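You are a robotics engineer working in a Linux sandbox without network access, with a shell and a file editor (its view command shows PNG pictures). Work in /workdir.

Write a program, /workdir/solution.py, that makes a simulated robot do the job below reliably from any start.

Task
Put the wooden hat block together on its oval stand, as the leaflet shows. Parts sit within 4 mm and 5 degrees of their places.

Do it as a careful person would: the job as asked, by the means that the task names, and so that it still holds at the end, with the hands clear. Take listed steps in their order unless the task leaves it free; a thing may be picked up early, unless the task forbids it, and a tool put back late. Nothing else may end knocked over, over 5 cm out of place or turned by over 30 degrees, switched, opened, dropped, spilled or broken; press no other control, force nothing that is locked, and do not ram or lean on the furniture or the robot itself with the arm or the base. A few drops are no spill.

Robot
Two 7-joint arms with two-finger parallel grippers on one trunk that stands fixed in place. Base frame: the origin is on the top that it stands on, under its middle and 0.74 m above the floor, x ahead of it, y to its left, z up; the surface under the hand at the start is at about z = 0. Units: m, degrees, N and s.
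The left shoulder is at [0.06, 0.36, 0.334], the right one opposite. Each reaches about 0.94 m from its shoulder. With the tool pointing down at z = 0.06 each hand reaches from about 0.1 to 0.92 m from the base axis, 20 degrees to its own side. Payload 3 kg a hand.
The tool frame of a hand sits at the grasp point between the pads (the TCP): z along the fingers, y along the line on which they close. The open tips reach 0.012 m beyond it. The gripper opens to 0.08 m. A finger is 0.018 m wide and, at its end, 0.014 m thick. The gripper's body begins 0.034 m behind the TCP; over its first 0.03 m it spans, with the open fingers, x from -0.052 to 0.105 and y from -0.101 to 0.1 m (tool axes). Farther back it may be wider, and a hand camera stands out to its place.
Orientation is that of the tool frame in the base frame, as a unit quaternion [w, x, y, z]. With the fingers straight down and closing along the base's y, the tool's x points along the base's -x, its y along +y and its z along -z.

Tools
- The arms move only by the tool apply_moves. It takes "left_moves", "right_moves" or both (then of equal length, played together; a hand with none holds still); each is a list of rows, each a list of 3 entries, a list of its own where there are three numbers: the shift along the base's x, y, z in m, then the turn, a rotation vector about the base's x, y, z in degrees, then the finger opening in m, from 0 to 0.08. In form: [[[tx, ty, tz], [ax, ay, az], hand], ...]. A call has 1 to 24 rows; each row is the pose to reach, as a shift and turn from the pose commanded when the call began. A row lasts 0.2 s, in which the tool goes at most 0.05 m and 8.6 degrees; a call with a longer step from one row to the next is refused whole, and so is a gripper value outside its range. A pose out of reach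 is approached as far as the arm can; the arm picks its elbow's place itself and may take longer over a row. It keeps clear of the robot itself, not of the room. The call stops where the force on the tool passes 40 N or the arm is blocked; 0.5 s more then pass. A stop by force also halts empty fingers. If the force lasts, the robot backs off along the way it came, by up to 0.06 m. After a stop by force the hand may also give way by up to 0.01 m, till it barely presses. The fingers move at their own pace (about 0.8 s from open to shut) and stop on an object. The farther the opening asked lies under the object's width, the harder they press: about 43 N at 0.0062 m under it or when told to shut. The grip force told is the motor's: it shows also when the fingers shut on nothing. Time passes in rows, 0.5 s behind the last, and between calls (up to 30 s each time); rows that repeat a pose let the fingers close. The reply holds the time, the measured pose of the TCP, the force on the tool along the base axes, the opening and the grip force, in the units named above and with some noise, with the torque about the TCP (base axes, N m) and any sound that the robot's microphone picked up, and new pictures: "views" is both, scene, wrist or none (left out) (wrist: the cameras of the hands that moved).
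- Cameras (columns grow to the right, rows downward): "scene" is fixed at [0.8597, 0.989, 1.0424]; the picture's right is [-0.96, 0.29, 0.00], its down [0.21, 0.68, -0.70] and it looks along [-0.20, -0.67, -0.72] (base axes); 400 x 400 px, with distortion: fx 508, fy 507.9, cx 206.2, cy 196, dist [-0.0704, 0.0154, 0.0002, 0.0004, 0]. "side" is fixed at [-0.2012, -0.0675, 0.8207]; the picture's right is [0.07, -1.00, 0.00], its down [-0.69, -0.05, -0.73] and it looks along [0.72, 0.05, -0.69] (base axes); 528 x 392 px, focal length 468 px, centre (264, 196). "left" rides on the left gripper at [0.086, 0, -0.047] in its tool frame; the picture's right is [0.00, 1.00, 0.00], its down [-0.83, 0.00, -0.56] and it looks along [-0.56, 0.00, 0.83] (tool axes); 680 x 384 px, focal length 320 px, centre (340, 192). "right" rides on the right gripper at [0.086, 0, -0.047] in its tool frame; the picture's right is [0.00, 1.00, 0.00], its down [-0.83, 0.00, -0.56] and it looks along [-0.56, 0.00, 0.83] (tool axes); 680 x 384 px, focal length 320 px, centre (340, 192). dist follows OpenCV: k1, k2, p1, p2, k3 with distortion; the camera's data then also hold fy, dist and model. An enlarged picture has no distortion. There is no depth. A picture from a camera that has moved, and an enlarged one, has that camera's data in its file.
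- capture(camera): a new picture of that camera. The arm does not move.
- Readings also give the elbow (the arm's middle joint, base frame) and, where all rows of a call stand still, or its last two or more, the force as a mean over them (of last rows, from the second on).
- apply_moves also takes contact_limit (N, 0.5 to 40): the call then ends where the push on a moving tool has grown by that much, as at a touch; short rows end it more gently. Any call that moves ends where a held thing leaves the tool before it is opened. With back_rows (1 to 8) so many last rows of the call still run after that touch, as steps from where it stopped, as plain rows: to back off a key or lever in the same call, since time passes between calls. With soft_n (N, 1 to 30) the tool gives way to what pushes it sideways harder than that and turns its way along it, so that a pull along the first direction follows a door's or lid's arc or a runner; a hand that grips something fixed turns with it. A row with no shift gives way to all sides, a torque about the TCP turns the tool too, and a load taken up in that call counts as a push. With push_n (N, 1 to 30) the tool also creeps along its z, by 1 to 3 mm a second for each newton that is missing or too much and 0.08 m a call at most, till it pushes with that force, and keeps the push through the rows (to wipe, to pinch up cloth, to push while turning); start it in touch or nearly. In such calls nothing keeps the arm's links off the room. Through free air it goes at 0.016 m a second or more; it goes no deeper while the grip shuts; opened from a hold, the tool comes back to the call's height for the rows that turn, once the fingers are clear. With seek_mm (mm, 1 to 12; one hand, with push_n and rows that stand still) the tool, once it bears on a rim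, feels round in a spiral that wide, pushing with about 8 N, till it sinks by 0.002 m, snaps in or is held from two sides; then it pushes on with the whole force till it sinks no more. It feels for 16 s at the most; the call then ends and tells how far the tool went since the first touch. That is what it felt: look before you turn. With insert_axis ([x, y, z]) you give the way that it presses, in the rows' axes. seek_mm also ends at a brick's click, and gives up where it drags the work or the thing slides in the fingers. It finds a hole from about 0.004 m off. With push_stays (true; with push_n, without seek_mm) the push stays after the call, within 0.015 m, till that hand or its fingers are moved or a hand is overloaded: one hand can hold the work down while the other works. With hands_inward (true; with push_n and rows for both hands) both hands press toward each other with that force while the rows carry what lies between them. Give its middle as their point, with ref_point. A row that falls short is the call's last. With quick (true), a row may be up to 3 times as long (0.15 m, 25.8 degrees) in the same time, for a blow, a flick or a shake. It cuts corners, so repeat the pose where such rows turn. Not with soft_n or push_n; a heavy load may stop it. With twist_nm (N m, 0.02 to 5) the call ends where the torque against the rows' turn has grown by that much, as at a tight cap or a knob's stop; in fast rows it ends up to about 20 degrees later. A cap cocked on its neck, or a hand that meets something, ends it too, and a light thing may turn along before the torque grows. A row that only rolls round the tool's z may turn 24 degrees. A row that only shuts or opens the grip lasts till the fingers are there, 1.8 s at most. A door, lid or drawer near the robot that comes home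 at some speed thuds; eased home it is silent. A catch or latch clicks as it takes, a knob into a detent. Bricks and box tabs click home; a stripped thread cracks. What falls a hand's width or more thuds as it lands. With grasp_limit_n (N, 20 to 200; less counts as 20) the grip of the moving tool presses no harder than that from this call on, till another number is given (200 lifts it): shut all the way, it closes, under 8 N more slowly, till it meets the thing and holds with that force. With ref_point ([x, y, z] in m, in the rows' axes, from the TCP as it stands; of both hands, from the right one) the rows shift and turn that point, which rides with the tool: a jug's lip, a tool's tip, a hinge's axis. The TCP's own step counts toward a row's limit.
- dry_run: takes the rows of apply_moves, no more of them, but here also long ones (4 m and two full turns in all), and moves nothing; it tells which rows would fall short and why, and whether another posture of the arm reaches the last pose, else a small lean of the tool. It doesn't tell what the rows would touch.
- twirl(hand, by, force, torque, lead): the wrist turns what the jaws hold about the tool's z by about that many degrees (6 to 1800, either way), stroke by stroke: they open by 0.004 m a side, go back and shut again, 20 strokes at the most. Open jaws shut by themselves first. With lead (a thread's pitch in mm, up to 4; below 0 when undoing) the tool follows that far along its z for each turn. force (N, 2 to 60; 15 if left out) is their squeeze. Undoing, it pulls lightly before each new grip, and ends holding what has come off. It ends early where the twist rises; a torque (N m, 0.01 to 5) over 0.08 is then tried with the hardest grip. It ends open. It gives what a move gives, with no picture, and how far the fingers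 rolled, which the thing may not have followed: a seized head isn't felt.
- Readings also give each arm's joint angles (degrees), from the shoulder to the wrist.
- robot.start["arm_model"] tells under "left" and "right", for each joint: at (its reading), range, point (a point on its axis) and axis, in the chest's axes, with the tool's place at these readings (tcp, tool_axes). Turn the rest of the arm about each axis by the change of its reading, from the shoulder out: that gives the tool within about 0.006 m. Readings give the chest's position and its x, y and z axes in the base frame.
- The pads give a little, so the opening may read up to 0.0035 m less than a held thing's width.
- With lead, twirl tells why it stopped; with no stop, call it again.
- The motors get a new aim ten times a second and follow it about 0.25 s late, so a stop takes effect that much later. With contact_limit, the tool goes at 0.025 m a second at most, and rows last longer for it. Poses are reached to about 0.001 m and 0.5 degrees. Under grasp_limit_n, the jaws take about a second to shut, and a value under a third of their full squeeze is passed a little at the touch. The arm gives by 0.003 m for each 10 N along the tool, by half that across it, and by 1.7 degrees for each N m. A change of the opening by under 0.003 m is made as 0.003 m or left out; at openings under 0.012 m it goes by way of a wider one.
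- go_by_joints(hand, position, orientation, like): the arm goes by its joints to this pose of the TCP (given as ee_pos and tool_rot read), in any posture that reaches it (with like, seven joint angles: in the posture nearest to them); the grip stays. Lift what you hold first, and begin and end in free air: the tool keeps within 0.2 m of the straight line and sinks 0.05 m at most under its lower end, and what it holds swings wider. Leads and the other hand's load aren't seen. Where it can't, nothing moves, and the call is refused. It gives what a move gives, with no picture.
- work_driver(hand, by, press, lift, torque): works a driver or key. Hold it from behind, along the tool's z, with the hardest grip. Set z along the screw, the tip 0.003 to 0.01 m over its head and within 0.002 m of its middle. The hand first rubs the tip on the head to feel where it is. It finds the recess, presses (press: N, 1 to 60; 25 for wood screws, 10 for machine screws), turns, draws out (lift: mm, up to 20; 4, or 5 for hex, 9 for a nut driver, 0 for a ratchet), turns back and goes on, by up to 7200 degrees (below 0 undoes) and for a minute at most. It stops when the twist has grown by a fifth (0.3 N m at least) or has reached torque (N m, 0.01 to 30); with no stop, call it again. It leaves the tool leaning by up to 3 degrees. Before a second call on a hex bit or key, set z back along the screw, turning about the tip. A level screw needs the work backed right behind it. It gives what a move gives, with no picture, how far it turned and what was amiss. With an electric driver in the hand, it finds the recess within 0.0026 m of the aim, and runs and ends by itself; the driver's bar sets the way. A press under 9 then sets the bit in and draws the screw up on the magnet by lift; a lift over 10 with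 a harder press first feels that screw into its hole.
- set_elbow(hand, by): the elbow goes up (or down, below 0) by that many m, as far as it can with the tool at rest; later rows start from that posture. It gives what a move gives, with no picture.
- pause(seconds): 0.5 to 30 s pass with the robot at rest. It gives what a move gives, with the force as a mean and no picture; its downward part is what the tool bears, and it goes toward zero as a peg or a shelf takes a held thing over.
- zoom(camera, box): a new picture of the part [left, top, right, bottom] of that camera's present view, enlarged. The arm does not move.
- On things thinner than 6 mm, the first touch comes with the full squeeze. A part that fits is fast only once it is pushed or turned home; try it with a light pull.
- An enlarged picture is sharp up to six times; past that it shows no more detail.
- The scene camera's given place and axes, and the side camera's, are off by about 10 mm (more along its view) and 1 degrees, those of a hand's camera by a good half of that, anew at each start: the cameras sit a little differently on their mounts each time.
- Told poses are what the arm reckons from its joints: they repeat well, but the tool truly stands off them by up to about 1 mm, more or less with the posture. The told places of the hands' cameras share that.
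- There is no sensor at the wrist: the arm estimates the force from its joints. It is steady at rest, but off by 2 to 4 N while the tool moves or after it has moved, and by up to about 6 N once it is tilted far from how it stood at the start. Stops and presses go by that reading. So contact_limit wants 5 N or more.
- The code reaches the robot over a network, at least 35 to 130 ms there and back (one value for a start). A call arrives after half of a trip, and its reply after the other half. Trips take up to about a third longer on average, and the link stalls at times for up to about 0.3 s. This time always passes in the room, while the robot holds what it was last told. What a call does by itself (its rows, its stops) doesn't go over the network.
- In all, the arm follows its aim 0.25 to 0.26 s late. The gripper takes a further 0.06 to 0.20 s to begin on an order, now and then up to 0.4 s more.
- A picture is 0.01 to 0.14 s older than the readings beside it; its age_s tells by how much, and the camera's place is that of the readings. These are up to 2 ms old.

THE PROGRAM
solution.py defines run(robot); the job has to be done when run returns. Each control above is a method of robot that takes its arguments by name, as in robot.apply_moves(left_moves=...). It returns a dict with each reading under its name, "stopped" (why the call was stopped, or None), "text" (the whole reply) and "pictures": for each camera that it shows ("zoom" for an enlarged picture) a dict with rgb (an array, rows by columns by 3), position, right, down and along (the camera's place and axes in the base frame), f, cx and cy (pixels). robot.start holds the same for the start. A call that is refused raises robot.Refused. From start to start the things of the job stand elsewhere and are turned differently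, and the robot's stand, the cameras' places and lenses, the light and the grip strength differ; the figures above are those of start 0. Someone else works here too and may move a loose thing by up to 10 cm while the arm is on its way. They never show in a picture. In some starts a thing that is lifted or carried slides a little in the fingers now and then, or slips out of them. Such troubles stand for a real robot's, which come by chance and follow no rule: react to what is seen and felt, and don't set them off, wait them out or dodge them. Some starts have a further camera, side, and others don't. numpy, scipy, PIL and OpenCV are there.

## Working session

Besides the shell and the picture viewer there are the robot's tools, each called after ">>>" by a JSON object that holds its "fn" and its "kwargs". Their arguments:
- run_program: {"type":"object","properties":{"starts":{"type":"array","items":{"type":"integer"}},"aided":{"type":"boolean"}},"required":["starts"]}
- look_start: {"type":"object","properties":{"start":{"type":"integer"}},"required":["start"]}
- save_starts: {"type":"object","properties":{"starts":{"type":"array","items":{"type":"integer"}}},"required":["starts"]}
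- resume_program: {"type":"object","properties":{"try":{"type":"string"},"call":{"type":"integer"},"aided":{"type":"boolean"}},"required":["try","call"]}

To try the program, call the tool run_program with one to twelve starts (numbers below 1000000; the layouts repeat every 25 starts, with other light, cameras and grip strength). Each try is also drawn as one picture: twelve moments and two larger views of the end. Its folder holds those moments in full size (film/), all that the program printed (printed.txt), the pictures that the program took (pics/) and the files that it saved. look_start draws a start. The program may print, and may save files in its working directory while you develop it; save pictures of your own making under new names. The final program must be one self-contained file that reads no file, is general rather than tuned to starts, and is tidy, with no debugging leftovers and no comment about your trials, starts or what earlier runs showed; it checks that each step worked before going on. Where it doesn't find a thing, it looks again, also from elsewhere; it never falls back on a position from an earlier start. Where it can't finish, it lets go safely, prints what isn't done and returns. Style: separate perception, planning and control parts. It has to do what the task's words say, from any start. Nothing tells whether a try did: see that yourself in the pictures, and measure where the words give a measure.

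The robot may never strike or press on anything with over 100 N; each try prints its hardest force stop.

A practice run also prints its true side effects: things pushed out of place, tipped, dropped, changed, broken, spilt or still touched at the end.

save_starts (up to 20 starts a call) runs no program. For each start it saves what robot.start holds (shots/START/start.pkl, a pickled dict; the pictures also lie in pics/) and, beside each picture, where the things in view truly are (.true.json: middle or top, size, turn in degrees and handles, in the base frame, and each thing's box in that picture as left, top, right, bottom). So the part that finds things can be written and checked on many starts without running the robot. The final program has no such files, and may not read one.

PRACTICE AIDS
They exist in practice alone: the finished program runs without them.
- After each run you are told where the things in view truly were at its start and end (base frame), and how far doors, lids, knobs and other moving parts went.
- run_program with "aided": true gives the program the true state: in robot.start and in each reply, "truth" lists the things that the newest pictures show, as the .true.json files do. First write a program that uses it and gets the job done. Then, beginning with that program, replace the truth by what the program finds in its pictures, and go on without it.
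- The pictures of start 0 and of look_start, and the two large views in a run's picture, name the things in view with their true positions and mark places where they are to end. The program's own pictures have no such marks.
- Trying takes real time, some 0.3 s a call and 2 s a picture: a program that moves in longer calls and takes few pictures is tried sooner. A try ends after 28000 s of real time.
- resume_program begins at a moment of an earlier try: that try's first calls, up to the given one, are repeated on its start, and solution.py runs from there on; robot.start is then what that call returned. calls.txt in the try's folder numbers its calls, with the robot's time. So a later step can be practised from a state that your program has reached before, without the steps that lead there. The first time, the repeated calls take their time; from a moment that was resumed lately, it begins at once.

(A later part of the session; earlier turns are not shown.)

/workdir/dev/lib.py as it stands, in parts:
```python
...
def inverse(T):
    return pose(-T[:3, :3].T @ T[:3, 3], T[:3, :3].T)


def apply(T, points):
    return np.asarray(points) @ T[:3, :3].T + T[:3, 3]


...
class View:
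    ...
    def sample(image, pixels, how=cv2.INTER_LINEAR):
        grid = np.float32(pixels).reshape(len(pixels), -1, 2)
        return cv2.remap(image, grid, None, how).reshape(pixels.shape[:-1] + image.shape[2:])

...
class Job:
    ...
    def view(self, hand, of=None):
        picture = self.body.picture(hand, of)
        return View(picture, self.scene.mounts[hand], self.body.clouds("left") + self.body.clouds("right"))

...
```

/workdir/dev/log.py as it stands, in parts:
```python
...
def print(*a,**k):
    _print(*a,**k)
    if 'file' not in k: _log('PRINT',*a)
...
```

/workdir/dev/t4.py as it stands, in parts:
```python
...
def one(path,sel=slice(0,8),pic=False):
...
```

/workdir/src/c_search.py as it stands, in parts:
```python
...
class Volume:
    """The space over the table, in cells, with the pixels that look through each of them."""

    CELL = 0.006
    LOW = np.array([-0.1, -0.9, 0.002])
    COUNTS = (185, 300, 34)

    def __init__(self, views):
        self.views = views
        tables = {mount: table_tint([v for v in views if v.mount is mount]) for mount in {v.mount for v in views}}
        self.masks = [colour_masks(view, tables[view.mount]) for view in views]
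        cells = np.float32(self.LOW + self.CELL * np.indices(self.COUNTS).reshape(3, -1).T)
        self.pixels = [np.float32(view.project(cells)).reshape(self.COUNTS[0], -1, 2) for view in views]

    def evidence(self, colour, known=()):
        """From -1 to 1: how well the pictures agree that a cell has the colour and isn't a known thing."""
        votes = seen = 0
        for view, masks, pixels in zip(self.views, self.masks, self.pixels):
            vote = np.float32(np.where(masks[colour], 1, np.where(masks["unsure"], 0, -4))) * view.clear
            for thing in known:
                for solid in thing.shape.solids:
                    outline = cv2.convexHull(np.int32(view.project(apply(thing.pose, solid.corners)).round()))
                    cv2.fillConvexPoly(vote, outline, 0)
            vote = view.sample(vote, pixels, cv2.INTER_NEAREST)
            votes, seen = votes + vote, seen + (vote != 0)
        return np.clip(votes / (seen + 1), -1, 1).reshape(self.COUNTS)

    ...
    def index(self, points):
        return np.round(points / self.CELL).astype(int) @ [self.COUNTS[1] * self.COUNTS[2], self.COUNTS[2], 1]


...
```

```bash
cd /workdir; cat src/d_grasps.py src/d_planning.py
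```

```text
# ======================================================================================
# Planning: how the parts can be held, and where they are to go
# ======================================================================================

@dataclass(eq=False)
class Grasp:
    """The tool's pose in a part's frame, the part's width there, and how much less good than the best it is."""
    pose: np.ndarray
    width: float
    cost: float

    @property
    def entering(self):
        return min(self.width + 0.014, FULL_OPENING)

    @property
    def leaving(self):
        return min(self.width + 0.009, FULL_OPENING)

    @cached_property
    def points(self):
        return Gripper.points(self.entering)


def grasps_on(shape, point, closing, width, leans, give, cost=0.0):
    """Grasps from above that lean about the closing axis, each as deep as it can go; up to give over the point."""
    upright = pose(point, np.c_[np.cross(closing, -Z), closing, -Z])
    fingers, body = np.vstack(Gripper.fingers(FULL_OPENING)), np.vstack(Gripper.BODY)
    for lean, flip in itertools.product(leans, (0, 180)):
        for rise in np.arange(0, give + 1e-4, 0.001):
            T = shifted(upright @ turn(Y, lean) @ turn(Z, flip), rise * Z)
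            if shape.distance(apply(T, body)).min() > 0.0045 and apply(T, fingers)[:, 2].min() > point[2] - 0.0121:
                yield Grasp(T, width, cost + abs(lean) / 30)
                break


def brim_grasps():
    a, b = np.mean([BRIM_INSIDE, BRIM_OUTSIDE], 0)
    for angle in np.radians(np.arange(-60, 61, 10)):
        across = unit([np.cos(angle) / a, np.sin(angle) / b, 0])
        point = arc(a, b, 0.0145, [angle])[0] - SEATS[BRIM.name]
        yield from grasps_on(BRIM, point, across, 0.042, (0, -15, 15), 0.003, cost=angle ** 2)


def long_grasps():
    yield from grasps_on(LONG, (0, 0, 0.074), Y, 0.05, (0, -9, 9, -18, 18), 0.008)


def short_grasps():
    yield from grasps_on(SHORT, (0, 0, 0.074), X, 0.054, (0, -9, 9), 0.007)
    yield from grasps_on(SHORT, (0, 0, 0.074), Y, 0.05, (0, -15, 15), 0.012, cost=0.5)
    for side in (-1, 1):
        yield from grasps_on(SHORT, (0, -0.011 * side, 0.07), X, 0.054, (30 * side, 45 * side, 55 * side), 0.012)
        yield from grasps_on(SHORT, (0.006 * side, 0, 0.07), Y, 0.05, (30 * side, 45 * side, 55 * side), 0.015)


def key_grasps():
    for yaw in range(0, 180, 30):
        yield from grasps_on(KEY, (0, 0, 0.1185), turn(Z, yaw)[:3, 0], 2 * KNOB_RADIUS, (0, -15, 15), 0.003)
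    for side in (-1, 1):
        yield from grasps_on(KEY, (0, -0.012 * side, 0.075), X, 0.072, (35 * side, 45 * side, 55 * side), 0.02)
        yield from grasps_on(KEY, (0.018 * side, 0, 0.075), Y, 0.05, (35 * side, 45 * side, 55 * side), 0.02)


GRASPS = {BRIM: list(brim_grasps()), LONG: list(long_grasps()), SHORT: list(short_grasps()), KEY: list(key_grasps())}


@dataclass
class Hold:
    """A part in a hand, with the tool's pose in the part's frame as last seen."""
    hand: str
    part: Estimate
    grasp: np.ndarray
    planned: Grasp

    def centre(self):
        """Keeps of the grasp's change only what the pads allow: sliding and swinging between them."""
        change = twist_between(np.eye(4), inverse(self.planned.pose) @ self.grasp)
        self.grasp = self.planned.pose @ nudged(np.eye(4), change * [1, 0.3, 1, 0.5, 1, 0.5])


@dataclass(eq=False)
class Goal:
    """A place for a part: a seat in the stand's frame, or else a spot on the board in the base frame."""
    shape: Shape
    pose: np.ndarray
    on_stand: bool = True


class Assembly:
    """The hat block's progress, and the way into each seat."""

    # The steps of a part into its seat, in its own frame. Crown pieces go down with room and are then pushed outward.
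    WAYS = {BRIM: [(0.003, 0, 0.039), (0.003, 0, 0.0255), (0.0003, 0, 0.0245), (0, 0, 0)],
            LONG: [(0, -0.009, 0.04), (0, -0.009, 0.0025), (0, 0.001, 0.002), (0, 0.001, 0)],
            SHORT: [(-0.008, 0, 0.111), (-0.008, 0, 0.0025), (0.001, 0, 0.002), (0.001, 0, 0)],
            KEY: [(0, 0, 0.111), (0, 0, 0)]}
    WAY_DOWN = [(0, 0, 0.015), (0, 0, 0)]
    GUIDES = {BRIM: (), LONG: (BRIM,), SHORT: (LONG,), KEY: (LONG, SHORT)}

    def __init__(self, scene):
        self.scene = scene
        self.seats = {shape: [Goal(shape, turn(Z, yaw) @ pose(SEATS[shape.name] + STAND_TOP * Z)) for yaw in (0, 180)]
                      for shape in self.WAYS}

    def misfit(self, part, seat):
        middle = pose(part.shape.middle)
        return gap_between(part.pose @ middle, self.scene.stand.pose @ seat.pose @ middle)

    def seat_of(self, part):
        if part.pose is not None and self.scene.stand.pose is not None:
            for seat in self.seats[part.shape]:
                distance, angle = self.misfit(part, seat)
                if distance < 0.003 and angle < 3:
                    return seat
        return None

    def loose(self):
        return [part for part in self.scene.parts if not self.seat_of(part)]

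    def due(self):
        """The parts that the leaflet's present step still lacks."""
        loose = self.loose()
        return [part for part in loose if part.shape is loose[0].shape]

    def free_seats(self, shape):
        taken = [self.seat_of(part) for part in self.scene.parts]
        return [seat for seat in self.seats[shape] if seat not in taken]

    def vacancies(self):
        """The seats in which a missing part could be."""
        if self.scene.stand.pose is None:
            return []
        return [Estimate(shape, self.scene.stand.pose @ seat.pose) for shape in self.seats for seat in self.free_seats(shape)
                if any(part.shape is shape and part.pose is None for part in self.scene.parts)]

    def frame(self, shape):
        """The stand's pose, as it is shown by the seated parts that this shape has to fit between."""
        stand = self.scene.stand.pose
        twists = [twist_between(stand, part.pose @ inverse(seat.pose)) for part in self.scene.parts
                  if part.shape in self.GUIDES[shape] and (seat := self.seat_of(part))]
        return nudged(stand, np.mean(twists or [np.zeros(6)], 0) * [1, 1, 0, 0, 0, 1])

    def way(self, goal):
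        """The part's poses from just over the goal down into it."""
        if goal.on_stand:
            return np.array([self.frame(goal.shape) @ goal.pose @ pose(step) for step in self.WAYS[goal.shape]])
        return np.array([shifted(goal.pose, step) for step in self.WAY_DOWN])


# ======================================================================================
# Planning: clearances, routes and viewpoints
# ======================================================================================

TOOL_DOWN = turn(Y, 180)


class Room:
    """The table and all the solids that a moving arm has to keep clear of."""

    FAR = 0.04

    def __init__(self, things, solids=()):
        self.solids = [(solid, thing.pose) for thing in things for solid in thing.shape.solids]
        self.solids += [(solid, np.eye(4)) for solid in solids]

    def clearance(self, clouds, radii=0.0):
        """For each cloud of points or balls, the least distance to anything, FAR at most."""
        points = clouds.reshape(-1, 3)
        radii = np.broadcast_to(radii, clouds.shape[:2]).ravel()
        gaps = np.minimum(points[:, 2] - radii, self.FAR)
        reach = self.FAR + radii.max()
        for solid, T in self.solids:
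            corners = apply(T, solid.corners)
            low, high = corners.min(0) - reach, corners.max(0) + reach
            near = np.flatnonzero(points[:, 2] < high[2])
            near = near[((points[near] > low) & (points[near] < high)).all(1)]
            gaps[near] = np.minimum(gaps[near], solid.distance(apply(inverse(T), points[near])) - radii[near])
        return gaps.reshape(len(clouds), -1).min(1)

    def clearance_at(self, poses, points):
        """The clearance of one rigid cloud at each of the poses."""
        poses = np.reshape(poses, (-1, 4, 4))
        return self.clearance(points @ poses[:, :3, :3].transpose(0, 2, 1) + poses[:, None, :3, 3])

    def hides(self, eye, points):
        hidden = np.zeros(len(points), bool)
        for solid, T in self.solids:
            hidden |= solid.hides(apply(inverse(T), eye), apply(inverse(T), points), -0.001)
        return hidden


def viewpoint(eye, target, facing):
    """The tool pose whose camera looks from eye at target, with the picture's lower edge toward a heading."""
    along = unit(np.subtract(target, eye))
    right = unit(np.cross(turn(Z, facing)[:3, 0] + 0.5 * Z, along))
    return pose(eye, np.c_[right, np.cross(along, right), along]) @ inverse(CAMERA_ON_TOOL)


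def mirrored(hand, point):
    return np.multiply(point, [1, 1 if hand == "left" else -1, 1])


def survey_poses(hand, again=False):
    """Views from high up that cover this hand's side of the table; again, from other places."""
    views = [((0.42, 0.46, 0.54), (0.62, 0.42, 0), 0), ((0.38, 0.12, 0.54), (0.58, 0.18, 0), 25),
             ((0.62, 0.16, 0.54), (0.26, 0.16, 0), -165), ((0.56, 0.62, 0.52), (0.48, 0.36, 0), -95)]
    if again:
        views = [((0.36, 0.50, 0.58), (0.44, 0.36, 0), -60), ((0.72, 0.34, 0.52), (0.40, 0.34, 0), -150),
                 ((0.55, 0.02, 0.56), (0.55, 0.34, 0), 70), ((0.42, 0.25, 0.58), (0.70, 0.25, 0), 0)]
    side = mirrored(hand, Y)[1]
    return [viewpoint(mirrored(hand, eye), mirrored(hand, target), side * facing) for eye, target, facing in views]


def in_steps(poses, length=0.02, degrees=10.0):
    """The straight lines through the poses, cut into steps; without the first pose."""
    path = []
    for start, goal in zip(poses, poses[1:]):
        distance, angle = gap_between(start, goal)
        count = max(int(np.ceil(max(distance / length, angle / degrees))), 1)
        path += [between(start, goal, (i + 1) / count) for i in range(count)]
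    return path


class Router:
    """Finds postures and routes for the arms as they stand, among the things as they are believed to lie."""

    ROUTE_GAP = 0.025
    COARSE_GRIPPER = thinned(Gripper.points(FULL_OPENING), 0.02)

    def __init__(self, body, scene):
        self.body, self.scene = body, scene
        self.homes = {hand: chain.postures(pose(mirrored(hand, (0.4, 0.52, 0.42))) @ TOOL_DOWN)[0][0]
                      for hand, chain in body.chains.items()}

    def room(self, hand, without=(), other_at_home=False):
        idle = other(hand)
        clouds = self.body.chains[idle].clouds(self.homes[idle], FULL_OPENING) if other_at_home else self.body.clouds(idle)
        return Room([thing for thing in self.scene.found() if thing not in without],
                    [MAST] + [Solid(cloud) for cloud in clouds[:5] + [np.vstack(clouds[5:])]])

    def clearance(self, hand, q, room):
        """The clearance of the whole arm in each posture."""
        chain = self.body.chains[hand]
        return np.minimum(room.clearance(*chain.balls(q)), room.clearance_at(chain.forward(q)[2], self.COARSE_GRIPPER))

    def route(self, hand, goal):
        """Postures that lead to the goal through free air, or None."""
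        chain, start, room = self.body.chains[hand], self.body.joints(hand), self.room(hand)
        ends = chain.forward([start, goal])[2]
        routes = [[goal]]
        for rise in (0.08, 0.2):
            (above_start, above_goal), _ = chain.follow([start, goal], shifted(ends, rise * Z))
            routes += [[above_goal, goal], [above_start, goal], [above_start, above_goal, goal]]
        routes += [[self.homes[hand], goal], [above_start, self.homes[hand], above_goal, goal]]
        needed = min(self.ROUTE_GAP, self.clearance(hand, np.array([start, goal]), room).min() - 0.002)
        lowest = min(*ends[:, 2, 3], 0.3) - 0.02
        for route in routes:
            path = np.vstack([np.linspace(a, b, int(np.abs(b - a).max() / 4) + 2) for a, b in zip([start] + route, route)])
            if chain.forward(path)[2][:, 2, 3].min() > lowest and self.clearance(hand, path, room).min() > needed:
                return route
        return None

    def watching(self, hand, points):
        """Postures, the best first, in which this hand's camera sees the points crosswise to the other one's."""
        chain, target = self.body.chains[hand], points.mean(0)
        eyes = np.array([target + distance * (turn(Z, bearing) @ turn(Y, -rise))[:3, 0]
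                         for distance in (0.36, 0.46) for rise in (35, 48) for bearing in range(0, 360, 15)])
        q, reached = chain.postures([viewpoint(eye, target, heading(target - eye)) for eye in eyes])
        clouds, room = self.body.clouds(other(hand)), self.room(hand)
        sinking = Room([], [Solid(np.vstack([cloud + 0.07 * Z, cloud - 0.12 * Z])) for cloud in clouds])
        usable = reached & (chain.strain(q) < 0.7)
        usable &= np.minimum(self.clearance(hand, q, room), self.clearance(hand, q, sinking)) > 0.035
        screens = Room([self.scene.leaflet] if self.scene.leaflet.pose is not None else [], map(Solid, clouds))
        other_view = unit(self.body.tool(other(hand))[:3, 0] * [1, 1, 0])
        costs = [abs(unit((eye - target) * [1, 1, 0]) @ other_view) + 3 * screens.hides(eye, points).mean()
                 + 2 * np.linalg.norm(eye - target) + eye[2] for eye in eyes[usable]]
        return q[usable][np.argsort(costs + 0.5 * chain.strain(q[usable]))]


@dataclass
class Transfer:
    hand: str
    part: Estimate
    grasp: Grasp
    goal: Goal
    posture: np.ndarray = None


class Planner:
    """Chooses which part goes where, in which hand and by which grasp."""

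    BACK_OFF = np.array([pose(-distance * Z) for distance in (0, 0.008, 0.02, 0.04, 0.06)])
    HOVER_HEIGHT = 0.21
    CARRY_GAP = 0.018

    def __init__(self, router, assembly):
        self.router, self.assembly, self.scene, self.chains = router, assembly, router.scene, router.body.chains
        self.grudges = Counter()

    @classmethod
    def approach(cls, tool):
        """The tool high over a grasp, then in line with it."""
        ready = tool @ cls.BACK_OFF[-1]
        return shifted(ready, max(cls.HOVER_HEIGHT - ready[2, 3], 0.02) * Z), ready

    def crowding(self, room, tool, grasp, way=()):
        """From zero for a gripper with room on its way to or from a grasp, to infinite where it would hit."""
        gaps = room.clearance_at(tool @ self.BACK_OFF, grasp.points)
        if gaps.min() < 0.0012 or room.clearance_at(in_steps([*way, tool, *self.approach(tool)[::-1]], 0.03), grasp.points).min() < 0.0012:
            return np.inf
        return 4 * np.mean(np.clip(1 - gaps / 0.012, 0, 1) ** 2)

    def is_free(self, goal, part, without=()):
        loose = [thing for thing in self.assembly.loose() if thing.pose is not None and thing not in (part, *without)]
        poses = shifted(self.assembly.way(goal), 0.004 * Z)
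        return Room(loose).clearance_at(poses, part.shape.skin).min() > 0.003

    def spots(self, part):
        """Places on the board with the most room round them, where the part could stand for a while."""
        if self.scene.board.pose is None:
            return []
        room = np.vstack([apply(thing.pose, thing.shape.skin) for thing in self.scene.found()
                          if thing not in (part, self.scene.board)])
        half = BOARD.high[:2] - np.linalg.norm(part.shape.corners[:, :2], axis=1).max() - 0.008
        grid = itertools.product(*(np.linspace(-h, h, int(2 * h / 0.035) + 1) for h in half))
        points = apply(self.scene.board.pose, [(x, y, BOARD_TOP) for x, y in grid])
        space = np.minimum(cKDTree(room[:, :2]).query(points[:, :2])[0], 0.3 - half[1])
        merits, chosen = space - 0.1 * np.linalg.norm(points - part.pose[:3, 3], axis=1), []
        while len(chosen) < 6 and merits.max() > -1:
            chosen.append(points[merits.argmax()])
            merits[np.linalg.norm(points - chosen[-1], axis=1) < 0.07] = -1
        return [Goal(part.shape, pose(point) @ turn(Z, yaw), on_stand=False) for point in chosen for yaw in range(0, 360, 30)
                if self._stands_clear(part, pose(point) @ turn(Z, yaw), room)]

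    @staticmethod
    def _stands_clear(part, T, room):
        near = room[np.linalg.norm((room - T[:3, 3])[:, :2], axis=1) < 0.2] * [1, 1, 0] + (T[2, 3] + 0.005) * Z
        return not len(near) or part.shape.distance(apply(inverse(T), near)).min() > 0.025

    def carry(self, hand, q, start, hold, goal, room):
        """The lowest clear path that takes a part from the tool's start to above the goal, and its strain."""
        chain, shape, to_part = self.chains[hand], hold.part.shape, inverse(hold.grasp)
        way = self.assembly.way(goal) @ hold.grasp
        load = np.vstack([apply(to_part, shape.skin), thinned(Gripper.points(hold.planned.width), 0.015)])
        lowest = [apply(T @ to_part, shape.corners)[:, 2].min() for T in (start, way[0])]
        first = max(lowest[0] + 0.02, lowest[1] + 0.012) if lowest[0] < 0.06 else max(lowest[0], lowest[1] + 0.012)
        best = None
        for long_way in (False, True):
            for height in np.r_[first + np.arange(0, 0.12, 0.015), 0.24, 0.3]:
                up, over = shifted(start, (height - lowest[0]) * Z), shifted(way[0], (height - lowest[1]) * Z)
                twist = twist_between(up, over)
                if long_way:
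                    twist[3:] *= 1 - 2 * np.pi / max(np.linalg.norm(twist[3:]), 1e-3)
                path = [nudged(up, share * twist) for share in (0, 1 / 3, 2 / 3, 1)]
                if np.linalg.norm(twist[3:]) > 4.8:
                    break
                if room.clearance_at([up] + in_steps(path, 0.025, 12), load).min() > self.CARRY_GAP:
                    strain = self.strain_along(chain, q, [start] + path + list(way), room)
                    best = min(best or (np.inf, None), (strain + 0.3 * long_way, path), key=lambda option: option[0])
                    break
            if best and best[0] < 0.3:
                break
        return best or (np.inf, None)

    @staticmethod
    def strain_along(chain, q, poses, room):
        """The worst strain of an arm that follows the poses; infinite where it can't, or would hit something."""
        postures = []
        for T in in_steps(poses, 0.06, 20):
            (q,), (reached,) = chain.follow(q, T, rounds=3)
            if not reached:
                return np.inf
            postures.append(q)
        strain = chain.strain(np.array(postures)).max()
        return strain if strain < 0.85 and room.clearance(*chain.balls(postures)).min() > 0.008 else np.inf

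    def _reach_costs(self, hand, tools):
        q, reached = self.chains[hand].postures(tools)
        strain = self.chains[hand].strain(q)
        return np.where(reached & (strain < 0.85), 2 * strain ** 2, np.inf)

    def _options(self, part, goals, without):
        """Transfers of the part whose two ends can be reached, each with the least that it will cost."""
        room = Room([thing for thing in self.scene.found() if thing not in (part, *without)])
        picks = {grasp: part.pose @ grasp.pose for grasp in GRASPS[part.shape]}
        costs = {grasp: grasp.cost + self.crowding(room, T, grasp) for grasp, T in picks.items() if T[2, 2] < -0.5}
        grasps = [grasp for grasp, cost in costs.items() if cost < np.inf]
        goals = [goal for goal in goals if self.is_free(goal, part, without)]
        if not grasps or not goals:
            return
        ends = [self.assembly.way(goal)[-1] for goal in goals]
        for hand in HANDS:
            at_pick = self._reach_costs(hand, [picks[grasp] for grasp in grasps])
            for grasp, pick_cost in zip(grasps, at_pick):
                if pick_cost == np.inf:
                    continue
                for goal, end, place_cost in zip(goals, ends, self._reach_costs(hand, np.array(ends) @ grasp.pose)):
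                    distance, angle = gap_between(part.pose, end)
                    cost = costs[grasp] + pick_cost + place_cost + distance + angle / 400
                    cost += self.grudges[hand, grasp] + self.grudges[part]
                    if cost < np.inf:
                        yield cost, Transfer(hand, part, grasp, goal)

    def _checked_cost(self, transfer, room, limit):
        """What a transfer costs beyond its two ends' reach; infinite if it can't be done for less than the limit."""
        hand, part, grasp = transfer.hand, transfer.part, transfer.grasp
        way, pick = self.assembly.way(transfer.goal) @ grasp.pose, part.pose @ grasp.pose
        cost = self.crowding(room, way[-1], grasp, way[:-1])
        if cost >= limit:
            return np.inf
        chain, (hover, ready) = self.chains[hand], self.approach(pick)
        transfer.posture = chain.postures(hover)[0][0]
        cost += self.strain_along(chain, transfer.posture, [hover, ready, pick], room) ** 2
        if cost >= limit:
            return np.inf
        at_pick = chain.follow(transfer.posture, pick)[0][0]
        return cost + self.carry(hand, at_pick, pick, Hold(hand, part, grasp.pose, grasp), transfer.goal, room)[0] ** 2

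    def best_transfer(self, parts, goals_of, without=()):
        options = sorted((option for part in parts for option in self._options(part, goals_of(part), without)),
                         key=lambda option: option[0])
        rooms = {(hand, part): self.router.room(hand, (part, *without), other_at_home=True) for hand in HANDS for part in parts}
        least, best = np.inf, None
        for cost, transfer in options[:200]:
            if cost + 0.3 >= least:
                break
            cost += self._checked_cost(transfer, rooms[transfer.hand, transfer.part], least - cost)
            if cost < least:
                least, best = cost, transfer
        return best

    def seats(self, part):
        return self.assembly.free_seats(part.shape)

    def next_transfer(self):
        """A due part into its seat, or else to where it can be held better; but first whatever blocks that."""
        due = [part for part in self.assembly.due() if part.pose is not None]
        others = [part for part in self.assembly.loose() if part.pose is not None and part not in due]
        for goals in (self.seats, self.spots):
            if transfer := self.best_transfer(due, goals):
                return transfer
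            if others and self.best_transfer(due, goals, others):
                blockers = others
                for part in others:
                    fewer = [blocker for blocker in blockers if blocker is not part]
                    blockers = fewer if fewer and self.best_transfer(due, goals, fewer) else blockers
                if transfer := self.best_transfer(blockers, self.spots):
                    return transfer
        return None

    def delivery(self, hold, goals):
        """The first of the goals that the part can be taken to as it is held, with the path there."""
        body, room = self.router.body, self.router.room(hold.hand, (hold.part,))
        held = Grasp(hold.grasp, hold.planned.width - 0.005, 0.0)
        for goal in goals:
            way = self.assembly.way(goal) @ hold.grasp
            if self.is_free(goal, hold.part) and self.has_room(room, way, held):
                _, path = self.carry(hold.hand, body.joints(hold.hand), body.tool(hold.hand), hold, goal, room)
                if _ < np.inf:
                    return goal, path
        return None, None

    @staticmethod
    def has_room(room, way, grasp):
        return room.clearance_at(in_steps(way), grasp.points).min() > -0.002
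```

```bash
cd /workdir; cat src/e_control.py src/f_job.py; cat dev/log.py dev/rec.py dev/tools.py dev/build.py dev/sum.py dev/lg.sh dev/show.py
```

```text
# ======================================================================================
# Control: the robot's readings and moves
# ======================================================================================

class Setback(Exception):
    """A step didn't work; the job goes on from a fresh look."""


class Body:
    """The robot, with poses in place of its rows and readings."""

    ROWS_PER_CALL = 20

    def __init__(self, robot):
        self.robot, self.state = robot, robot.start
        chest = pose(self.state["chest position"], np.array(self.state["chest axes"]).T)
        self.chains = {hand: Chain(self.state["arm_model"][hand], chest) for hand in HANDS}
        self.openings = dict.fromkeys(HANDS, FULL_OPENING)

    def call(self, control, **arguments):
        try:
            reply = getattr(self.robot, control)(**arguments)
        except self.robot.Refused as refusal:
            raise Setback(f"{control} was refused: {refusal}")
        self.state = {**self.state, **reply}
        return reply

    def tool(self, hand):
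        w, x, y, z = self.state[hand + "_tool_rot"]
        return pose(self.state[hand + "_ee_pos"], Rotation.from_quat([x, y, z, w]).as_matrix())

    def joints(self, hand):
        return np.array(self.state[hand + "_joint angles"])

    def width(self, hand):
        return self.state[hand + "_width"]

    def clouds(self, hand):
        return self.chains[hand].clouds(self.joints(hand), self.width(hand))

    def move(self, hand, poses, step=0.03, **options):
        """Takes the tool through the poses in straight lines; tells why it stopped early, if it did."""
        path = [self.tool(hand)] + in_steps([self.tool(hand), *poses], step, 250 * step)
        for first in range(0, len(path) - 1, self.ROWS_PER_CALL):
            twists = [twist_between(path[first], T) for T in path[first + 1:first + 1 + self.ROWS_PER_CALL]]
            rows = [[t[:3].tolist(), np.degrees(t[3:]).tolist(), self.openings[hand]] for t in twists]
            stopped = self.call("apply_moves", **{hand + "_moves": rows}, **options)["stopped"]
            if stopped:
                return stopped
        return None

    def set_opening(self, hand, opening):
        self.openings[hand] = opening
        self.call("apply_moves", **{hand + "_moves": [[[0, 0, 0], [0, 0, 0], opening]] * 3})

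    def picture(self, hand, of=None):
        """A new picture of the hand's camera; enlarged to show the given points, if there are any."""
        if of is None:
            return self.call("capture", camera=hand)["pictures"][hand]
        lens = self.robot.start["pictures"][hand]
        size, local = np.array(lens["rgb"].shape[1::-1]), apply(inverse(self.tool(hand) @ CAMERA_ON_TOOL), of)
        pixels = local[:, :2] / local[:, 2:] * lens["f"] + [lens["cx"], lens["cy"]]
        box = np.clip([pixels.min(0) - 8, pixels.max(0) + 8], 0, size)
        return self.call("zoom", camera=hand, box=np.int32(box).ravel().tolist())["pictures"]["zoom"]

    def swing(self, hand, q):
        """Takes the arm to a posture by its joints."""
        T = self.chains[hand].forward(q)[2][0]
        x, y, z, w = Rotation.from_matrix(T[:3, :3]).as_quat()
        reply = self.call("go_by_joints", hand=hand, position=T[:3, 3].tolist(), orientation=[w, x, y, z], like=q.tolist())
        if reply["stopped"] or gap_between(self.tool(hand), T)[0] > 0.02:
            raise Setback(f"the {hand} arm didn't arrive: {reply['stopped']}")


# ======================================================================================
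# Control: the job
# ======================================================================================

class Stuck(Exception):
    """There is no way to go on."""


class Job:
    """Fetches and seats one part after the other, and looks after every step."""

    MAX_ROUNDS = 30
    TOUCH = 9.0
    # Where else a part is tried, in its own frame, when it lands on something instead of going in.
    FEELERS = [(0, 0), (0, 0), (0, 0.0007), (0, -0.0007), (0.001, 0.0014), (-0.001, -0.0014), (0.0015, 0), (-0.0015, 0)]

    def __init__(self, robot):
        self.body, self.scene = Body(robot), Scene()
        self.assembly, self.router = Assembly(self.scene), Router(self.body, self.scene)
        self.planner = Planner(self.router, self.assembly)
        self.hold = self.goal = self.origin = None

    def work(self):
        for _ in range(self.MAX_ROUNDS):
            try:
                if self.scene.missing():
                    self.survey()
                if not self.hold and not self.assembly.loose():
                    self.inspect()
                    if not self.assembly.loose():
                        return
                    continue
                if not self.hold:
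                    self.fetch()
                self.deliver()
            except Setback as setback:
                print(f"Setback: {setback}")
                self.withdraw()
        raise Stuck("too many setbacks")

    # Moving

    def travel(self, hand, q):
        """Takes an empty hand to a posture; tells whether there was a route."""
        if np.abs(q - self.body.joints(hand)).max() < 5:
            return True
        route = self.router.route(hand, q)
        for posture in route or []:
            self.body.swing(hand, posture)
        return route is not None

    def send_home(self, hand):
        if not self.travel(hand, self.router.homes[hand]):
            raise Setback(f"the {hand} arm has no route home")

    def move(self, hand, poses, **options):
        """Moves a hand, and the belief about what it holds; tells why it stopped early, if it did."""
        stopped = self.body.move(hand, poses, **options)
        if self.hold and self.hold.hand == hand:
            part = self.hold.part
            part.pose = self.body.tool(hand) @ inverse(self.hold.grasp)
            if self.body.width(hand) < self.hold.planned.width - 0.012:
                self.hold = None
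                self.scene.lose(part, part.pose)
                raise Setback(f"the {part.shape.name} slipped out of the fingers")
        return stopped

    def move_freely(self, hand, poses, **options):
        if stopped := self.move(hand, poses, **options):
            raise Setback(f"the {hand} hand met something: {stopped}")

    def withdraw(self):
        """Takes each hand that is down among the things straight up."""
        for hand in HANDS:
            tool, holds = self.body.tool(hand), self.hold and self.hold.hand == hand
            try:
                if holds:
                    self.move(hand, [shifted(tool, 0.02 * Z)])
                elif tool[2, 3] < Planner.HOVER_HEIGHT:
                    self.move(hand, Planner.approach(tool)[::-1])
            except Setback as setback:
                print(f"Setback: {setback}")

    # Looking

    def view(self, hand, of=None):
        picture = self.body.picture(hand, of)
        return View(picture, self.scene.mounts[hand], self.body.clouds("left") + self.body.clouds("right"))

    def track(self, views):
        """Updates the scene from the views, along with how the held part sits in the fingers."""
        found, hold = self.scene.found(), self.hold
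        if hold:
            hold.centre()
            T = self.body.tool(hold.hand) @ inverse(hold.grasp)
            self.scene.assume(hold.part, T, Scene.in_hand(T, hold.grasp))
        self.scene.track(views, hold)
        if hold:
            hold.grasp = inverse(hold.part.pose) @ self.body.tool(hold.hand)
        return [thing for thing in found if thing.pose is None]

    def look(self, views):
        if gone := self.track(views):
            raise Setback(f"the {gone[0].shape.name} is no longer where it was")

    def tour(self, hand, again):
        postures, reached = self.body.chains[hand].postures(survey_poses(hand, again))
        views = [self.view(hand) for q in postures[reached] if self.travel(hand, q)]
        self.send_home(hand)
        return views

    def survey(self):
        """Searches for the missing things from high up, and again from other places if any isn't found."""
        hands = [other(self.hold.hand)] if self.hold else HANDS
        for hand in hands:
            self.send_home(hand)
        views = []
        for again in (False, True):
            views += [view for hand in hands for view in self.tour(hand, again)]
            if self.scene.found():
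                self.track(views)
            self.scene.search(views, self.assembly.vacancies())
            self.settle_seated()
            if not self.scene.missing():
                return
        if self.scene.stand.pose is None or not self.hold and all(part.pose is None for part in self.assembly.due()):
            raise Stuck("can't find the " + ", ".join(thing.shape.name for thing in self.scene.missing()))

    def settle_seated(self):
        for part in self.scene.parts:
            if part not in self.scene.level and self.assembly.seat_of(part) and not (self.hold and self.hold.part is part):
                self.scene.settle(part, self.scene.stand.pose[2, 3] + STAND_TOP)

    def inspect(self):
        """Looks the finished block over from both sides."""
        views = []
        for hand in HANDS:
            self.send_home(hand)
        for hand in HANDS:
            points = self.block_points()
            if self.watch(hand, points):
                views.append(self.view(hand, points))
            self.send_home(hand)
        self.look(views)

    def block_points(self):
        return apply(self.scene.stand.pose, np.vstack([oval(0.135, 0.12, 0.02, 16), oval(0.08, 0.06, 0.13, 12)]))

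    def watch(self, hand, points):
        return any(self.travel(hand, q) for q in self.router.watching(hand, points)[:6])

    # Fetching

    def fetch(self):
        transfer = self.planner.next_transfer()
        if transfer is None:
            raise Stuck(f"there is no way to take hold of the {self.assembly.due()[0].shape.name}")
        hand, part, grasp = transfer.hand, transfer.part, transfer.grasp
        self.send_home(other(hand))
        self.planner.grudges[hand, grasp] += 0.5
        if not self.travel(hand, transfer.posture):
            raise Setback(f"the {hand} arm has no route to the {part.shape.name}")
        self.body.openings[hand] = grasp.entering
        planned = part.pose
        for stage in (1, 0):
            self.look([self.view(hand)])
            distance, angle = gap_between(planned, part.pose)
            pick, room = part.pose @ grasp.pose, self.router.room(hand, (part,))
            if distance > 0.01 or angle > 8 or not self.planner.has_room(room, [Planner.approach(pick)[0], pick], grasp):
                raise Setback(f"things round the {part.shape.name} have moved")
            self.move_freely(hand, [Planner.approach(pick)[1], pick][:2 - stage], contact_limit=self.TOUCH + 3)
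        self.body.set_opening(hand, 0.0)
        if not -0.007 < self.body.width(hand) - grasp.width < 0.003:
            self.body.set_opening(hand, grasp.entering)
            self.scene.loosen(part, Scene.ANYHOW)
            raise Setback(f"the fingers didn't close well on the {part.shape.name}")
        self.planner.grudges[hand, grasp] -= 0.5
        self.planner.grudges[part] += 1
        self.hold, self.goal = Hold(hand, part, grasp.pose, grasp), transfer.goal
        self.origin = Goal(part.shape, part.pose, on_stand=False)
        self.move_freely(hand, [shifted(self.body.tool(hand), 0.012 * Z)], step=0.006)
        self.look([self.view(hand)])

    # Delivering

    def deliver(self):
        hand, part = self.hold.hand, self.hold.part
        self.send_home(other(hand))
        goals = [] if self.goal is None else [self.goal] + (self.planner.seats(part) if self.goal.on_stand else [])
        goal, path = self.planner.delivery(self.hold, goals + self.planner.spots(part) + [self.origin])
        if goal is None:
            raise Stuck(f"there is no place for the {part.shape.name}")
        self.goal = goal
        self.move_freely(hand, path, step=0.025)
        points = np.vstack([apply(T, box_corners(part.shape.low, part.shape.high)) for T in (part.pose, self.assembly.way(goal)[-1])])
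        points = np.vstack([points, self.block_points()]) if goal.on_stand else points
        watched = self.watch(other(hand), points)

        def look():
            self.look([self.view(hand)] + ([self.view(other(hand), points)] if watched else []))

        self.lower(goal, look)
        self.release()
        self.scene.loosen(part, Scene.RELEASED)
        look()
        if goal.on_stand and not self.assembly.seat_of(part):
            raise Setback(f"the {part.shape.name} isn't in its seat")
        self.settle_seated()

    def bring(self, T, touch):
        """Takes the held part to a pose, or till it touches something; tells how far above that it then is."""
        self.move(self.hold.hand, [T @ self.hold.grasp], contact_limit=touch)
        return self.hold.part.pose[2, 3] - T[2, 3]

    def align(self, goal, look):
        """Brings the held part over its goal, till a look shows that it is there."""
        for attempt in range(5):
            look()
            hover = self.assembly.way(goal)[0]
            distance, angle = gap_between(self.hold.part.pose, hover)
            if attempt and distance < 0.002 and angle < 1:
                return
            level = shifted(hover, max(self.hold.part.pose[2, 3] - hover[2, 3], 0) * Z)
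            self.move_freely(self.hold.hand, [level @ self.hold.grasp, hover @ self.hold.grasp], contact_limit=self.TOUCH + 3)
        raise Setback(f"the {self.hold.part.shape.name} won't stay over its place")

    def lower(self, goal, look):
        """Sets the held part down in its goal; where it lands on something, lifts it and tries again."""
        for x, y in self.FEELERS:
            self.align(goal, look)
            hover, *steps, end = self.assembly.way(goal) @ pose((x, y, 0))
            self.bring(hover, self.TOUCH + 3)
            beyond = 0.003 if goal.on_stand else 0.006
            if all(self.bring(T, self.TOUCH) < 0.004 for T in steps) and self.bring(shifted(end, -beyond * Z), self.TOUCH) < 2.2 * beyond:
                return
            part = self.hold.part
            self.move(self.hold.hand, [shifted(self.body.tool(self.hold.hand), (hover[2, 3] - part.pose[2, 3]) * Z)], step=0.01)
        self.goal = None
        raise Setback(f"the {self.hold.part.shape.name} won't go in")

    def release(self):
        hold, self.hold = self.hold, None
        self.body.set_opening(hold.hand, hold.planned.leaving)
        self.move_freely(hold.hand, Planner.approach(self.body.tool(hold.hand))[::-1], step=0.015)


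def run(robot):
    job = Job(robot)
    try:
        job.work()
        print("The hat block is put together.")
    except Stuck as reason:
        print(f"Not done: {reason}")
import traceback as _tb
_L=open('log.txt','w')
def _log(*a): print(*a,file=_L,flush=True)
def _wrap(cls,name,after):
    f=getattr(cls,name)
    def g(self,*a,**k):
        t=_tm.time(); r=f(self,*a,**k); after(self,r,_tm.time()-t,*a,**k); return r
    setattr(cls,name,g)
def _n(th): return th.shape.name[:2]
def _call(self,r,t,control,**k):
    if control=='apply_moves':
        h='left' if 'left_moves' in k else 'right'; row=k[h+'_moves'][-1]
        _log(f"#{len(self.robot.log)} t{r['time_s']:.0f} {h[0]} {len(k[h+'_moves'])}r d{np.round(np.array(row[0])*1e3,1).tolist()} a{np.round(row[1],1).tolist()} o{row[2]*1e3:.0f} cl{k.get('contact_limit')} -> {np.round(np.array(r[h+'_ee_pos'])*1e3,1).tolist()} F{r[h+'_wrist_force']} w{r[h+'_width']*1e3:.1f} {('STOP '+r['stopped'][:70]) if r['stopped'] else ''} {r.get('sound') or ''}")
    elif control=='go_by_joints': _log(f"#{len(self.robot.log)} swing {k['hand'][0]} {np.round(k['position'],2).tolist()}")
_wrap(Body,'call',_call)
_tr=Scene.track
def _track(self,views,held=None):
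    t=_tm.time(); before={th:th.pose for th in self.found()}; _tr(self,views,held); o=f'  track {len(views)}v {_tm.time()-t:.1f}s '
    for th,T in before.items():
        if th.pose is None: o+=f'{_n(th)} LOST|'; continue
        c,s=support(views,th,self.found()); d,a=gap_between(T,th.pose)
        if c>15: o+=f"{'*' if held and held.part is th else ''}{_n(th)} {c} {s*100:.0f}% {d*1e3:.1f} {a:.1f}|"
    _log(o); _JOB[0].body.robot.notes.append((len(_JOB[0].body.robot.log),len(views),[th.pose for th in self.things],[m.pose for m in self.mounts.values()],[v.error.pose for v in views]))
Scene.track=_track
_wrap(Scene,'search',lambda s,r,t,v,h:_log(f'search {len(v)}v {t:.0f}s missing',[_n(x) for x in s.missing()]))
def _nt(s,r,t):
    _log(f'PLAN {t:.1f}s',r and f"{r.hand} {_n(r.part)} at {r.part.pose[:3,3].round(3).tolist()} grasp {r.grasp.pose[:3,3].round(3).tolist()} lean {angle_between(r.grasp.pose[:3,2],-Z):.0f} seat {r.goal.on_stand} {s.assembly.way(r.goal)[-1][:3,3].round(3).tolist()} q {r.posture.round().tolist()}")
_wrap(Planner,'next_transfer',_nt)
_wrap(Job,'withdraw',lambda s,r,t:_log('WITHDRAWN'))
def _dl(s,r,t):
    o='SEATED '
    for p in s.scene.parts:
        if (seat:=s.assembly.seat_of(p)):
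            tw=twist_between(np.eye(4),inverse(s.scene.stand.pose@seat.pose)@p.pose); o+=f'{_n(p)} {tw[0]*1e3:.1f} {tw[1]*1e3:.1f} {np.degrees(tw[5]):.1f}|'
    _log(o)
_wrap(Job,'deliver',_dl); _wrap(Job,'inspect',_dl)
_JOB=[]
_wrap(Job,'__init__',lambda s,r,t,robot:_JOB.append(s))
_run=run; _print=print
def print(*a,**k):
    _print(*a,**k)
    if 'file' not in k: _log('PRINT',*a)
def run(robot):
    robot=Rec(robot); robot.notes=[]; t=_tm.time()
    try: _run(robot)
    except Exception: print(_tb.format_exc()[-900:])
    _log(f'wall {_tm.time()-t:.0f}s calls {len(robot.log)}'); robot.save()
import pickle as _pk, time as _tm
class Rec:
    def __init__(s,robot):
        s._r=robot; s.start=robot.start; s.Refused=robot.Refused; s.log=[]
    def __getattr__(s,name):
        def f(**kw):
            t=_tm.time()
            try: r=getattr(s._r,name)(**kw)
            except s.Refused as e:
                s.log.append((name,kw,dict(refused=str(e)))); raise
            s.log.append((name,kw,dict(r,wall=_tm.time()-t))); return r
        return f
    def save(s): _pk.dump(dict(start=dict(s.start),log=s.log,notes=s.__dict__.get('notes')),open('rec.pkl','wb'))
import lib
from lib import *
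import pickle,glob,json,time
from mont import mont
np.set_printoptions(precision=3,suppress=True,linewidth=160)
def load(path):
    D=pickle.load(open(path,'rb'))
    class R: start=D['start']
    body=Body(R); shots=[]; truth={}
    for i,(n,kw,r) in enumerate(D['log']):
        body.state={**body.state,**r}
        if n in('capture','zoom'):
            shots.append(dict(cam=kw['camera'],pic=r['pictures'][kw['camera'] if n=='capture' else 'zoom'],clouds=body.clouds('left')+body.clouds('right'),call=i+1,state=body.state))
    return D,shots
def truths(D):
    seen={}
    for r in [D['start']]+[r for _,_,r in D['log']]:
        t=r.get('truth') or []
        if isinstance(t,dict): t=t.get('things',[])
        for x in t: seen[(x['name'],tuple(x['centre']))]=x
    return list(seen.values())
def from_truth(t):
    sh={'oval':STAND,'brim':BRIM,'long':LONG,'shor':SHORT,'key ':KEY,'hat ':BOARD,'leaf':getattr(lib,'LEAFLET',None)}.get(t['name'][:4])
    if not sh or (t['name'][:4]=='leaf' and t['centre'][1]<-.45): return None
    T=pose(t['centre'])@turn(Z,t['yaw'])
    if t['tilt']>60: T=T@turn(X,-90)
    return Estimate(sh,T@pose(-sh.middle))
def draw(v,things,S=1,reach=2):
    im=cv2.resize(np.uint8(np.clip(v.rgb*(0.6+0.4*v.clear[...,None]),0,1)*255),None,fx=S,fy=S,interpolation=cv2.INTER_CUBIC)
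    for s in sight_all([v],things,things,reach):
        for u,m,w in zip(v.project(apply(s.thing.pose,s.points)),s.misses()/s.slack,s.weights):
            q=np.round((u+.5)*S-.5).astype(int); cv2.circle(im,(int(q[0]),int(q[1])),1,(0,255,0) if abs(m)<1 and w>.3 else (255,0,0) if w>.3 else (0,0,255),-1)
    return im
def looks(path):
    """(call, views, things) for each track of a logged run"""
    D,shots=load(path if path.endswith('.pkl') else f'../runs/{path}/rec.pkl'); out=[]
    for call,n,poses,mounts,errs in D['notes']:
        sh=[x for x in shots if x['call']<=call][-n:]; M={h:Estimate(pose=m) for h,m in zip(HANDS,mounts)}
        def mk(sh=sh,M=M,errs=errs):
            vs=[View(x['pic'],M[x['cam']],x['clouds']) for x in sh]
            for v,e in zip(vs,errs): v.error.pose=e
            return vs
        out.append((call,mk,[Estimate(s,T) for s,T in zip((BOARD,LEAFLET,STAND)+LEAFLET_ORDER,poses) if T is not None]))
    return out
def job_at(run,call):
    """A Job in the state of a logged run after that call (scene of the last track before it)"""
    D=pickle.load(open(f'../runs/{run}/rec.pkl','rb'))
    class R: start=D['start']
    job=Job(R)
    for _,_,r in D['log'][:call]: job.body.state={**job.body.state,**r}
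    c,n,poses,mounts,errs=[x for x in D['notes'] if x[0]<=call][-1]
    for t,T in zip(job.scene.things,poses): t.pose=T
    for m,T in zip(job.scene.mounts.values(),mounts): m.pose=T
    for h in HANDS:
        if 0.015<job.body.width(h) and job.body.state[h+'_finger_force']>15:
            T=job.body.tool(h); p=min([p for p in job.scene.parts if p.pose is not None],key=lambda p:p.shape.distance(apply(inverse(p.pose),T[:3,3][None]))[0])
            G=inverse(p.pose)@T; job.hold=Hold(h,p,G,min(GRASPS[p.shape],key=lambda g:np.linalg.norm(twist_between(g.pose,G)*[10,10,10,1,1,1])))
    return job
import sys,glob
parts=sorted(glob.glob('/workdir/src/*.py'))
txt=''.join(open(p).read() for p in parts)
open('/workdir/dev/lib.py','w').write(txt)
if len(sys.argv)>1:
    for extra in sys.argv[1:]:
        if extra!='final': txt+='\n\n'+open('/workdir/dev/'+extra).read()
    open('/workdir/solution.py','w').write(txt)
import sys,glob,re
for f in sorted(glob.glob(f'/workdir/runs/{sys.argv[1]}*/log.txt')):
    L=open(f).read().split('\n'); o=f.split('/')[-2]+' '
    for l in L:
        if l.startswith('PLAN'):
            m=l.split(); o+=' '+(m[2][0].upper()+m[3]+('' if 'seat True' in l else '>park') if len(m)>3 else 'NONE')
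        elif l.startswith('PRINT S'): o+='!'
        elif l.startswith('search'): o+=' S'+l.split('missing')[1].replace("'",'').replace(' ','').replace('[]','')
        elif 'STOP' in l and 'changed by as much' not in l: o+='#'
        elif re.match(r'#\d+ t\d+ . \d+r d\[0.0, 0.0, [1-9]\d+\.\d\].* o0 clNone',l) and ', 12.0]' not in l: o+='^'
        elif l.startswith('wall'): o+=' '+l.split()[1]
    print(o)
#!/bin/bash
# lg.sh RUN FROM_PATTERN_OR_LINE N
sed -n "$2,\$p" /workdir/runs/$1/log.txt | grep -v swing | head -${3:-30} | sed 's/ -> /→/; s/, /,/g; s/clNone//; s/stopped in row \([0-9]*\) ([a-z]* hand): /r\1 /; s/bo [0-9]* [0-9]*% [0-9.]* [0-9.]*|//; s/le [0-9]* [0-9]*% [0-9.]* [0-9.]*|//' | cut -c1-${4:-150}
from tools import *
import sys
L={c:(mk,th) for c,mk,th in looks(sys.argv[1])}
ims=[]
for c in map(int,sys.argv[2].split(',')):
    c=min(L,key=lambda k:abs(k-c)); mk,th=L[c]
    for v in mk():
        S=float(sys.argv[3]) if len(sys.argv)>3 else 1
        ims.append(draw(v,th,S))
mont(ims,2,'../v/m.png')
```

```bash
cd /workdir; for s in 9 10 11 15; do echo == $s; cat runs/016_start$s/printed.txt | tail -5; tail -3 runs/016_start$s/log.txt | cut -c1-200; tail -2 runs/016_start$s/calls.txt | cut -c1-200; done; python dev/sum.py 016; dmesg 2>/dev/null | tail -5
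```

```text
== 9
#16 swing r [0.54, -0.15, 0.49]
#18 swing r [0.54, -0.54, 0.46]
#20 swing r [0.4, -0.52, 0.42]
19 35.6 s capture
20 39.3 s go_by_joints
== 10
#16 swing r [0.54, -0.15, 0.49]
#18 swing r [0.54, -0.54, 0.46]
#20 swing r [0.4, -0.52, 0.42]
19 33.1 s capture
20 36.1 s go_by_joints
== 11
#16 swing r [0.54, -0.15, 0.49]
#18 swing r [0.54, -0.54, 0.46]
#20 swing r [0.4, -0.52, 0.42]
19 33.0 s capture
20 36.1 s go_by_joints
== 15
#16 swing r [0.54, -0.15, 0.49]
#18 swing r [0.54, -0.54, 0.46]
#20 swing r [0.4, -0.52, 0.42]
19 33.2 s capture
20 36.1 s go_by_joints
016_start0  S Rbr# Rbr# Rlo! S Llo Rlo# Lsh Lsh Lke>park Lke 592s
016_start10 
016_start11 
016_start12  S Lbr Rbr# Llo#! S Llo Llo 366s
016_start13  S Rbr#! S Rbr Rlo# Llo Lsh! Lsh! Lsh! Lsh! Lsh! Lsh! Lsh! Lsh! Lsh! Lsh! Lsh! Lsh! Lsh! Lsh! Lsh! Lsh! Lsh! Lsh! Lsh! Lsh! Lsh! Lsh! Lsh! Lsh! Lsh! Lsh! 431s
016_start14  S[br] S[br] Lbr! S[br] S[br] Lbr S[br] S[br] 427s
016_start15 
016_start16  S Lbr#! S Rbr# Lbr Rlo# Llo Lsh Lsh Lke>park Lke#! S 637s
016_start17  S Lbr Rbr# Rlo# Llo Rsh# Lsh Lke 505s
016_start18  S Lbr!^ S^!^ S Rbr#^#^#^#^#^!^ S[st] S[st] 493s
016_start4  S Rbr# Rbr Rlo# Llo Lsh Lsh Lke 523s
016_start9 
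```

```bash
cd /workdir; export OMP_NUM_THREADS=1 OPENBLAS_NUM_THREADS=1; cat dev/t4.py; cd dev; /usr/bin/time -v python t4.py '012_start15' 2>&1 | egrep -v '^\s+(Swaps|File|Socket|Signals|Page|Exit|Average|Major|Minor|Vol|Invol|Percent|Command)'
```

```text
from tools import *
import sys
def one(path,sel=slice(0,8),pic=False):
    D,shots=load(path); sc=Scene(); t=time.time()
    views=[View(x['pic'],sc.mounts[x['cam']],x['clouds']) for x in shots[sel]]
    sc.search(views); tr=[e for t_ in truths(D) if (e:=from_truth(t_))]
    o=f'{path[-16:-8]} {time.time()-t:.0f}s '
    for th in sc.things:
        n=th.shape.name[:2]
        if th.pose is None: o+=f'{n} MISSING|'; continue
        c=[e for e in tr if e.shape is th.shape]
        d=min([np.linalg.norm((apply(e.pose,e.shape.middle)-apply(th.pose,e.shape.middle))) for e in c]+[.099])
        tilt=angle_between(th.pose[:3,2],Z)
        o+=f'{n} {100*support(views,th,sc.found())[1]:.0f} {d*1e3:.0f}'+(f' t{tilt:.0f}' if tilt>1.5 else '')+'|'
    if pic: mont([draw(v,sc.found()) for v in views],3,'../v/m.png',scale=.9)
    return o
if __name__=='__main__':
    from multiprocessing import Pool
    cv2.setNumThreads(0)
    paths=[p for a in sys.argv[1:] for p in sorted(glob.glob(f'../runs/{a}/rec.pkl'))]
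    if len(paths)==1: print(one(paths[0],pic=True))
    else:
        with Pool(2) as p:
            for o in p.imap(one,paths): print(o,flush=True)
bash: line 171: /usr/bin/time: No such file or directory
```

```bash
cd /workdir/dev; export OMP_NUM_THREADS=1 OPENBLAS_NUM_THREADS=1; cat > mem.py <<'E'
from t4 import *
import resource
print(resource.getrusage(0).ru_maxrss//1024,'MB after import')
print(one('../runs/012_start15/rec.pkl'))
print(resource.getrusage(0).ru_maxrss//1024,'MB peak')
E
python mem.py
cd ..; python - <<'E'
import re
p='src/c_search.py'; s=open(p).read()
old=s[s.index("        cells = np.float32(self.LOW"):s.index("    def evidence")]
s=s.replace(old,'''
    def seen_through(self, view, image):
        """For each cell, the value of the image's pixel that looks through it."""
        camera = inverse(view.pose)
        lens = np.c_[np.eye(3)[:, :2] * view.f, [*view.centre, 1]]
        layers = []
        for level in range(self.COUNTS[2]):
            origin = apply(camera, self.LOW + level * self.CELL * Z)
            warp = lens @ np.c_[self.CELL * camera[:3, [1, 0]], origin]
            layers.append(cv2.warpPerspective(image, warp, self.COUNTS[1::-1], flags=cv2.INTER_NEAREST | cv2.WARP_INVERSE_MAP))
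        return np.array(layers)

''')
s=s.replace('''        for view, masks, pixels in zip(self.views, self.masks, self.pixels):
            vote = np.float32(np.where(masks[colour], 1, np.where(masks["unsure"], 0, -4))) * view.clear''','''        for view, masks in zip(self.views, self.masks):
            vote = np.int16(np.where(masks[colour], 1, np.where(masks["unsure"], 0, -4)) * view.clear)''')
s=s.replace('''            vote = view.sample(vote, pixels, cv2.INTER_NEAREST)
            votes, seen = votes + vote, seen + (vote != 0)
        return np.clip(votes / (seen + 1), -1, 1).reshape(self.COUNTS)''','''            vote = self.seen_through(view, vote)
            votes += vote
            seen += vote != 0
        return np.clip(votes / np.float32(seen + 1), -1, 1).transpose(1, 2, 0).copy()''')
s=s.replace('''        votes = seen = 0
''','''        votes, seen = np.zeros((2, self.COUNTS[2], *self.COUNTS[:2]), np.int16)
''')
s=s.replace('"""The space over the table, in cells, with the pixels that look through each of them."""','"""The space over the table, in cells, and the colours that the pictures show along the lines through them."""')
open(p,'w').write(s)
E
python dev/build.py; cd dev; python mem.py
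```

```text
112 MB after import
_start15 7s bo 97 1|le 67 2|st 89 2|br 86 1|br 87 1|lo 92 2|lo 96 2|sh 94 2|sh 95 2|ke 92 2|
529 MB peak
112 MB after import
_start15 7s bo 97 1|le 66 2|st 89 2|br 86 1|br 87 1|lo 92 2|lo 96 2|sh 94 2|sh 95 2|ke 92 2|
329 MB peak
```

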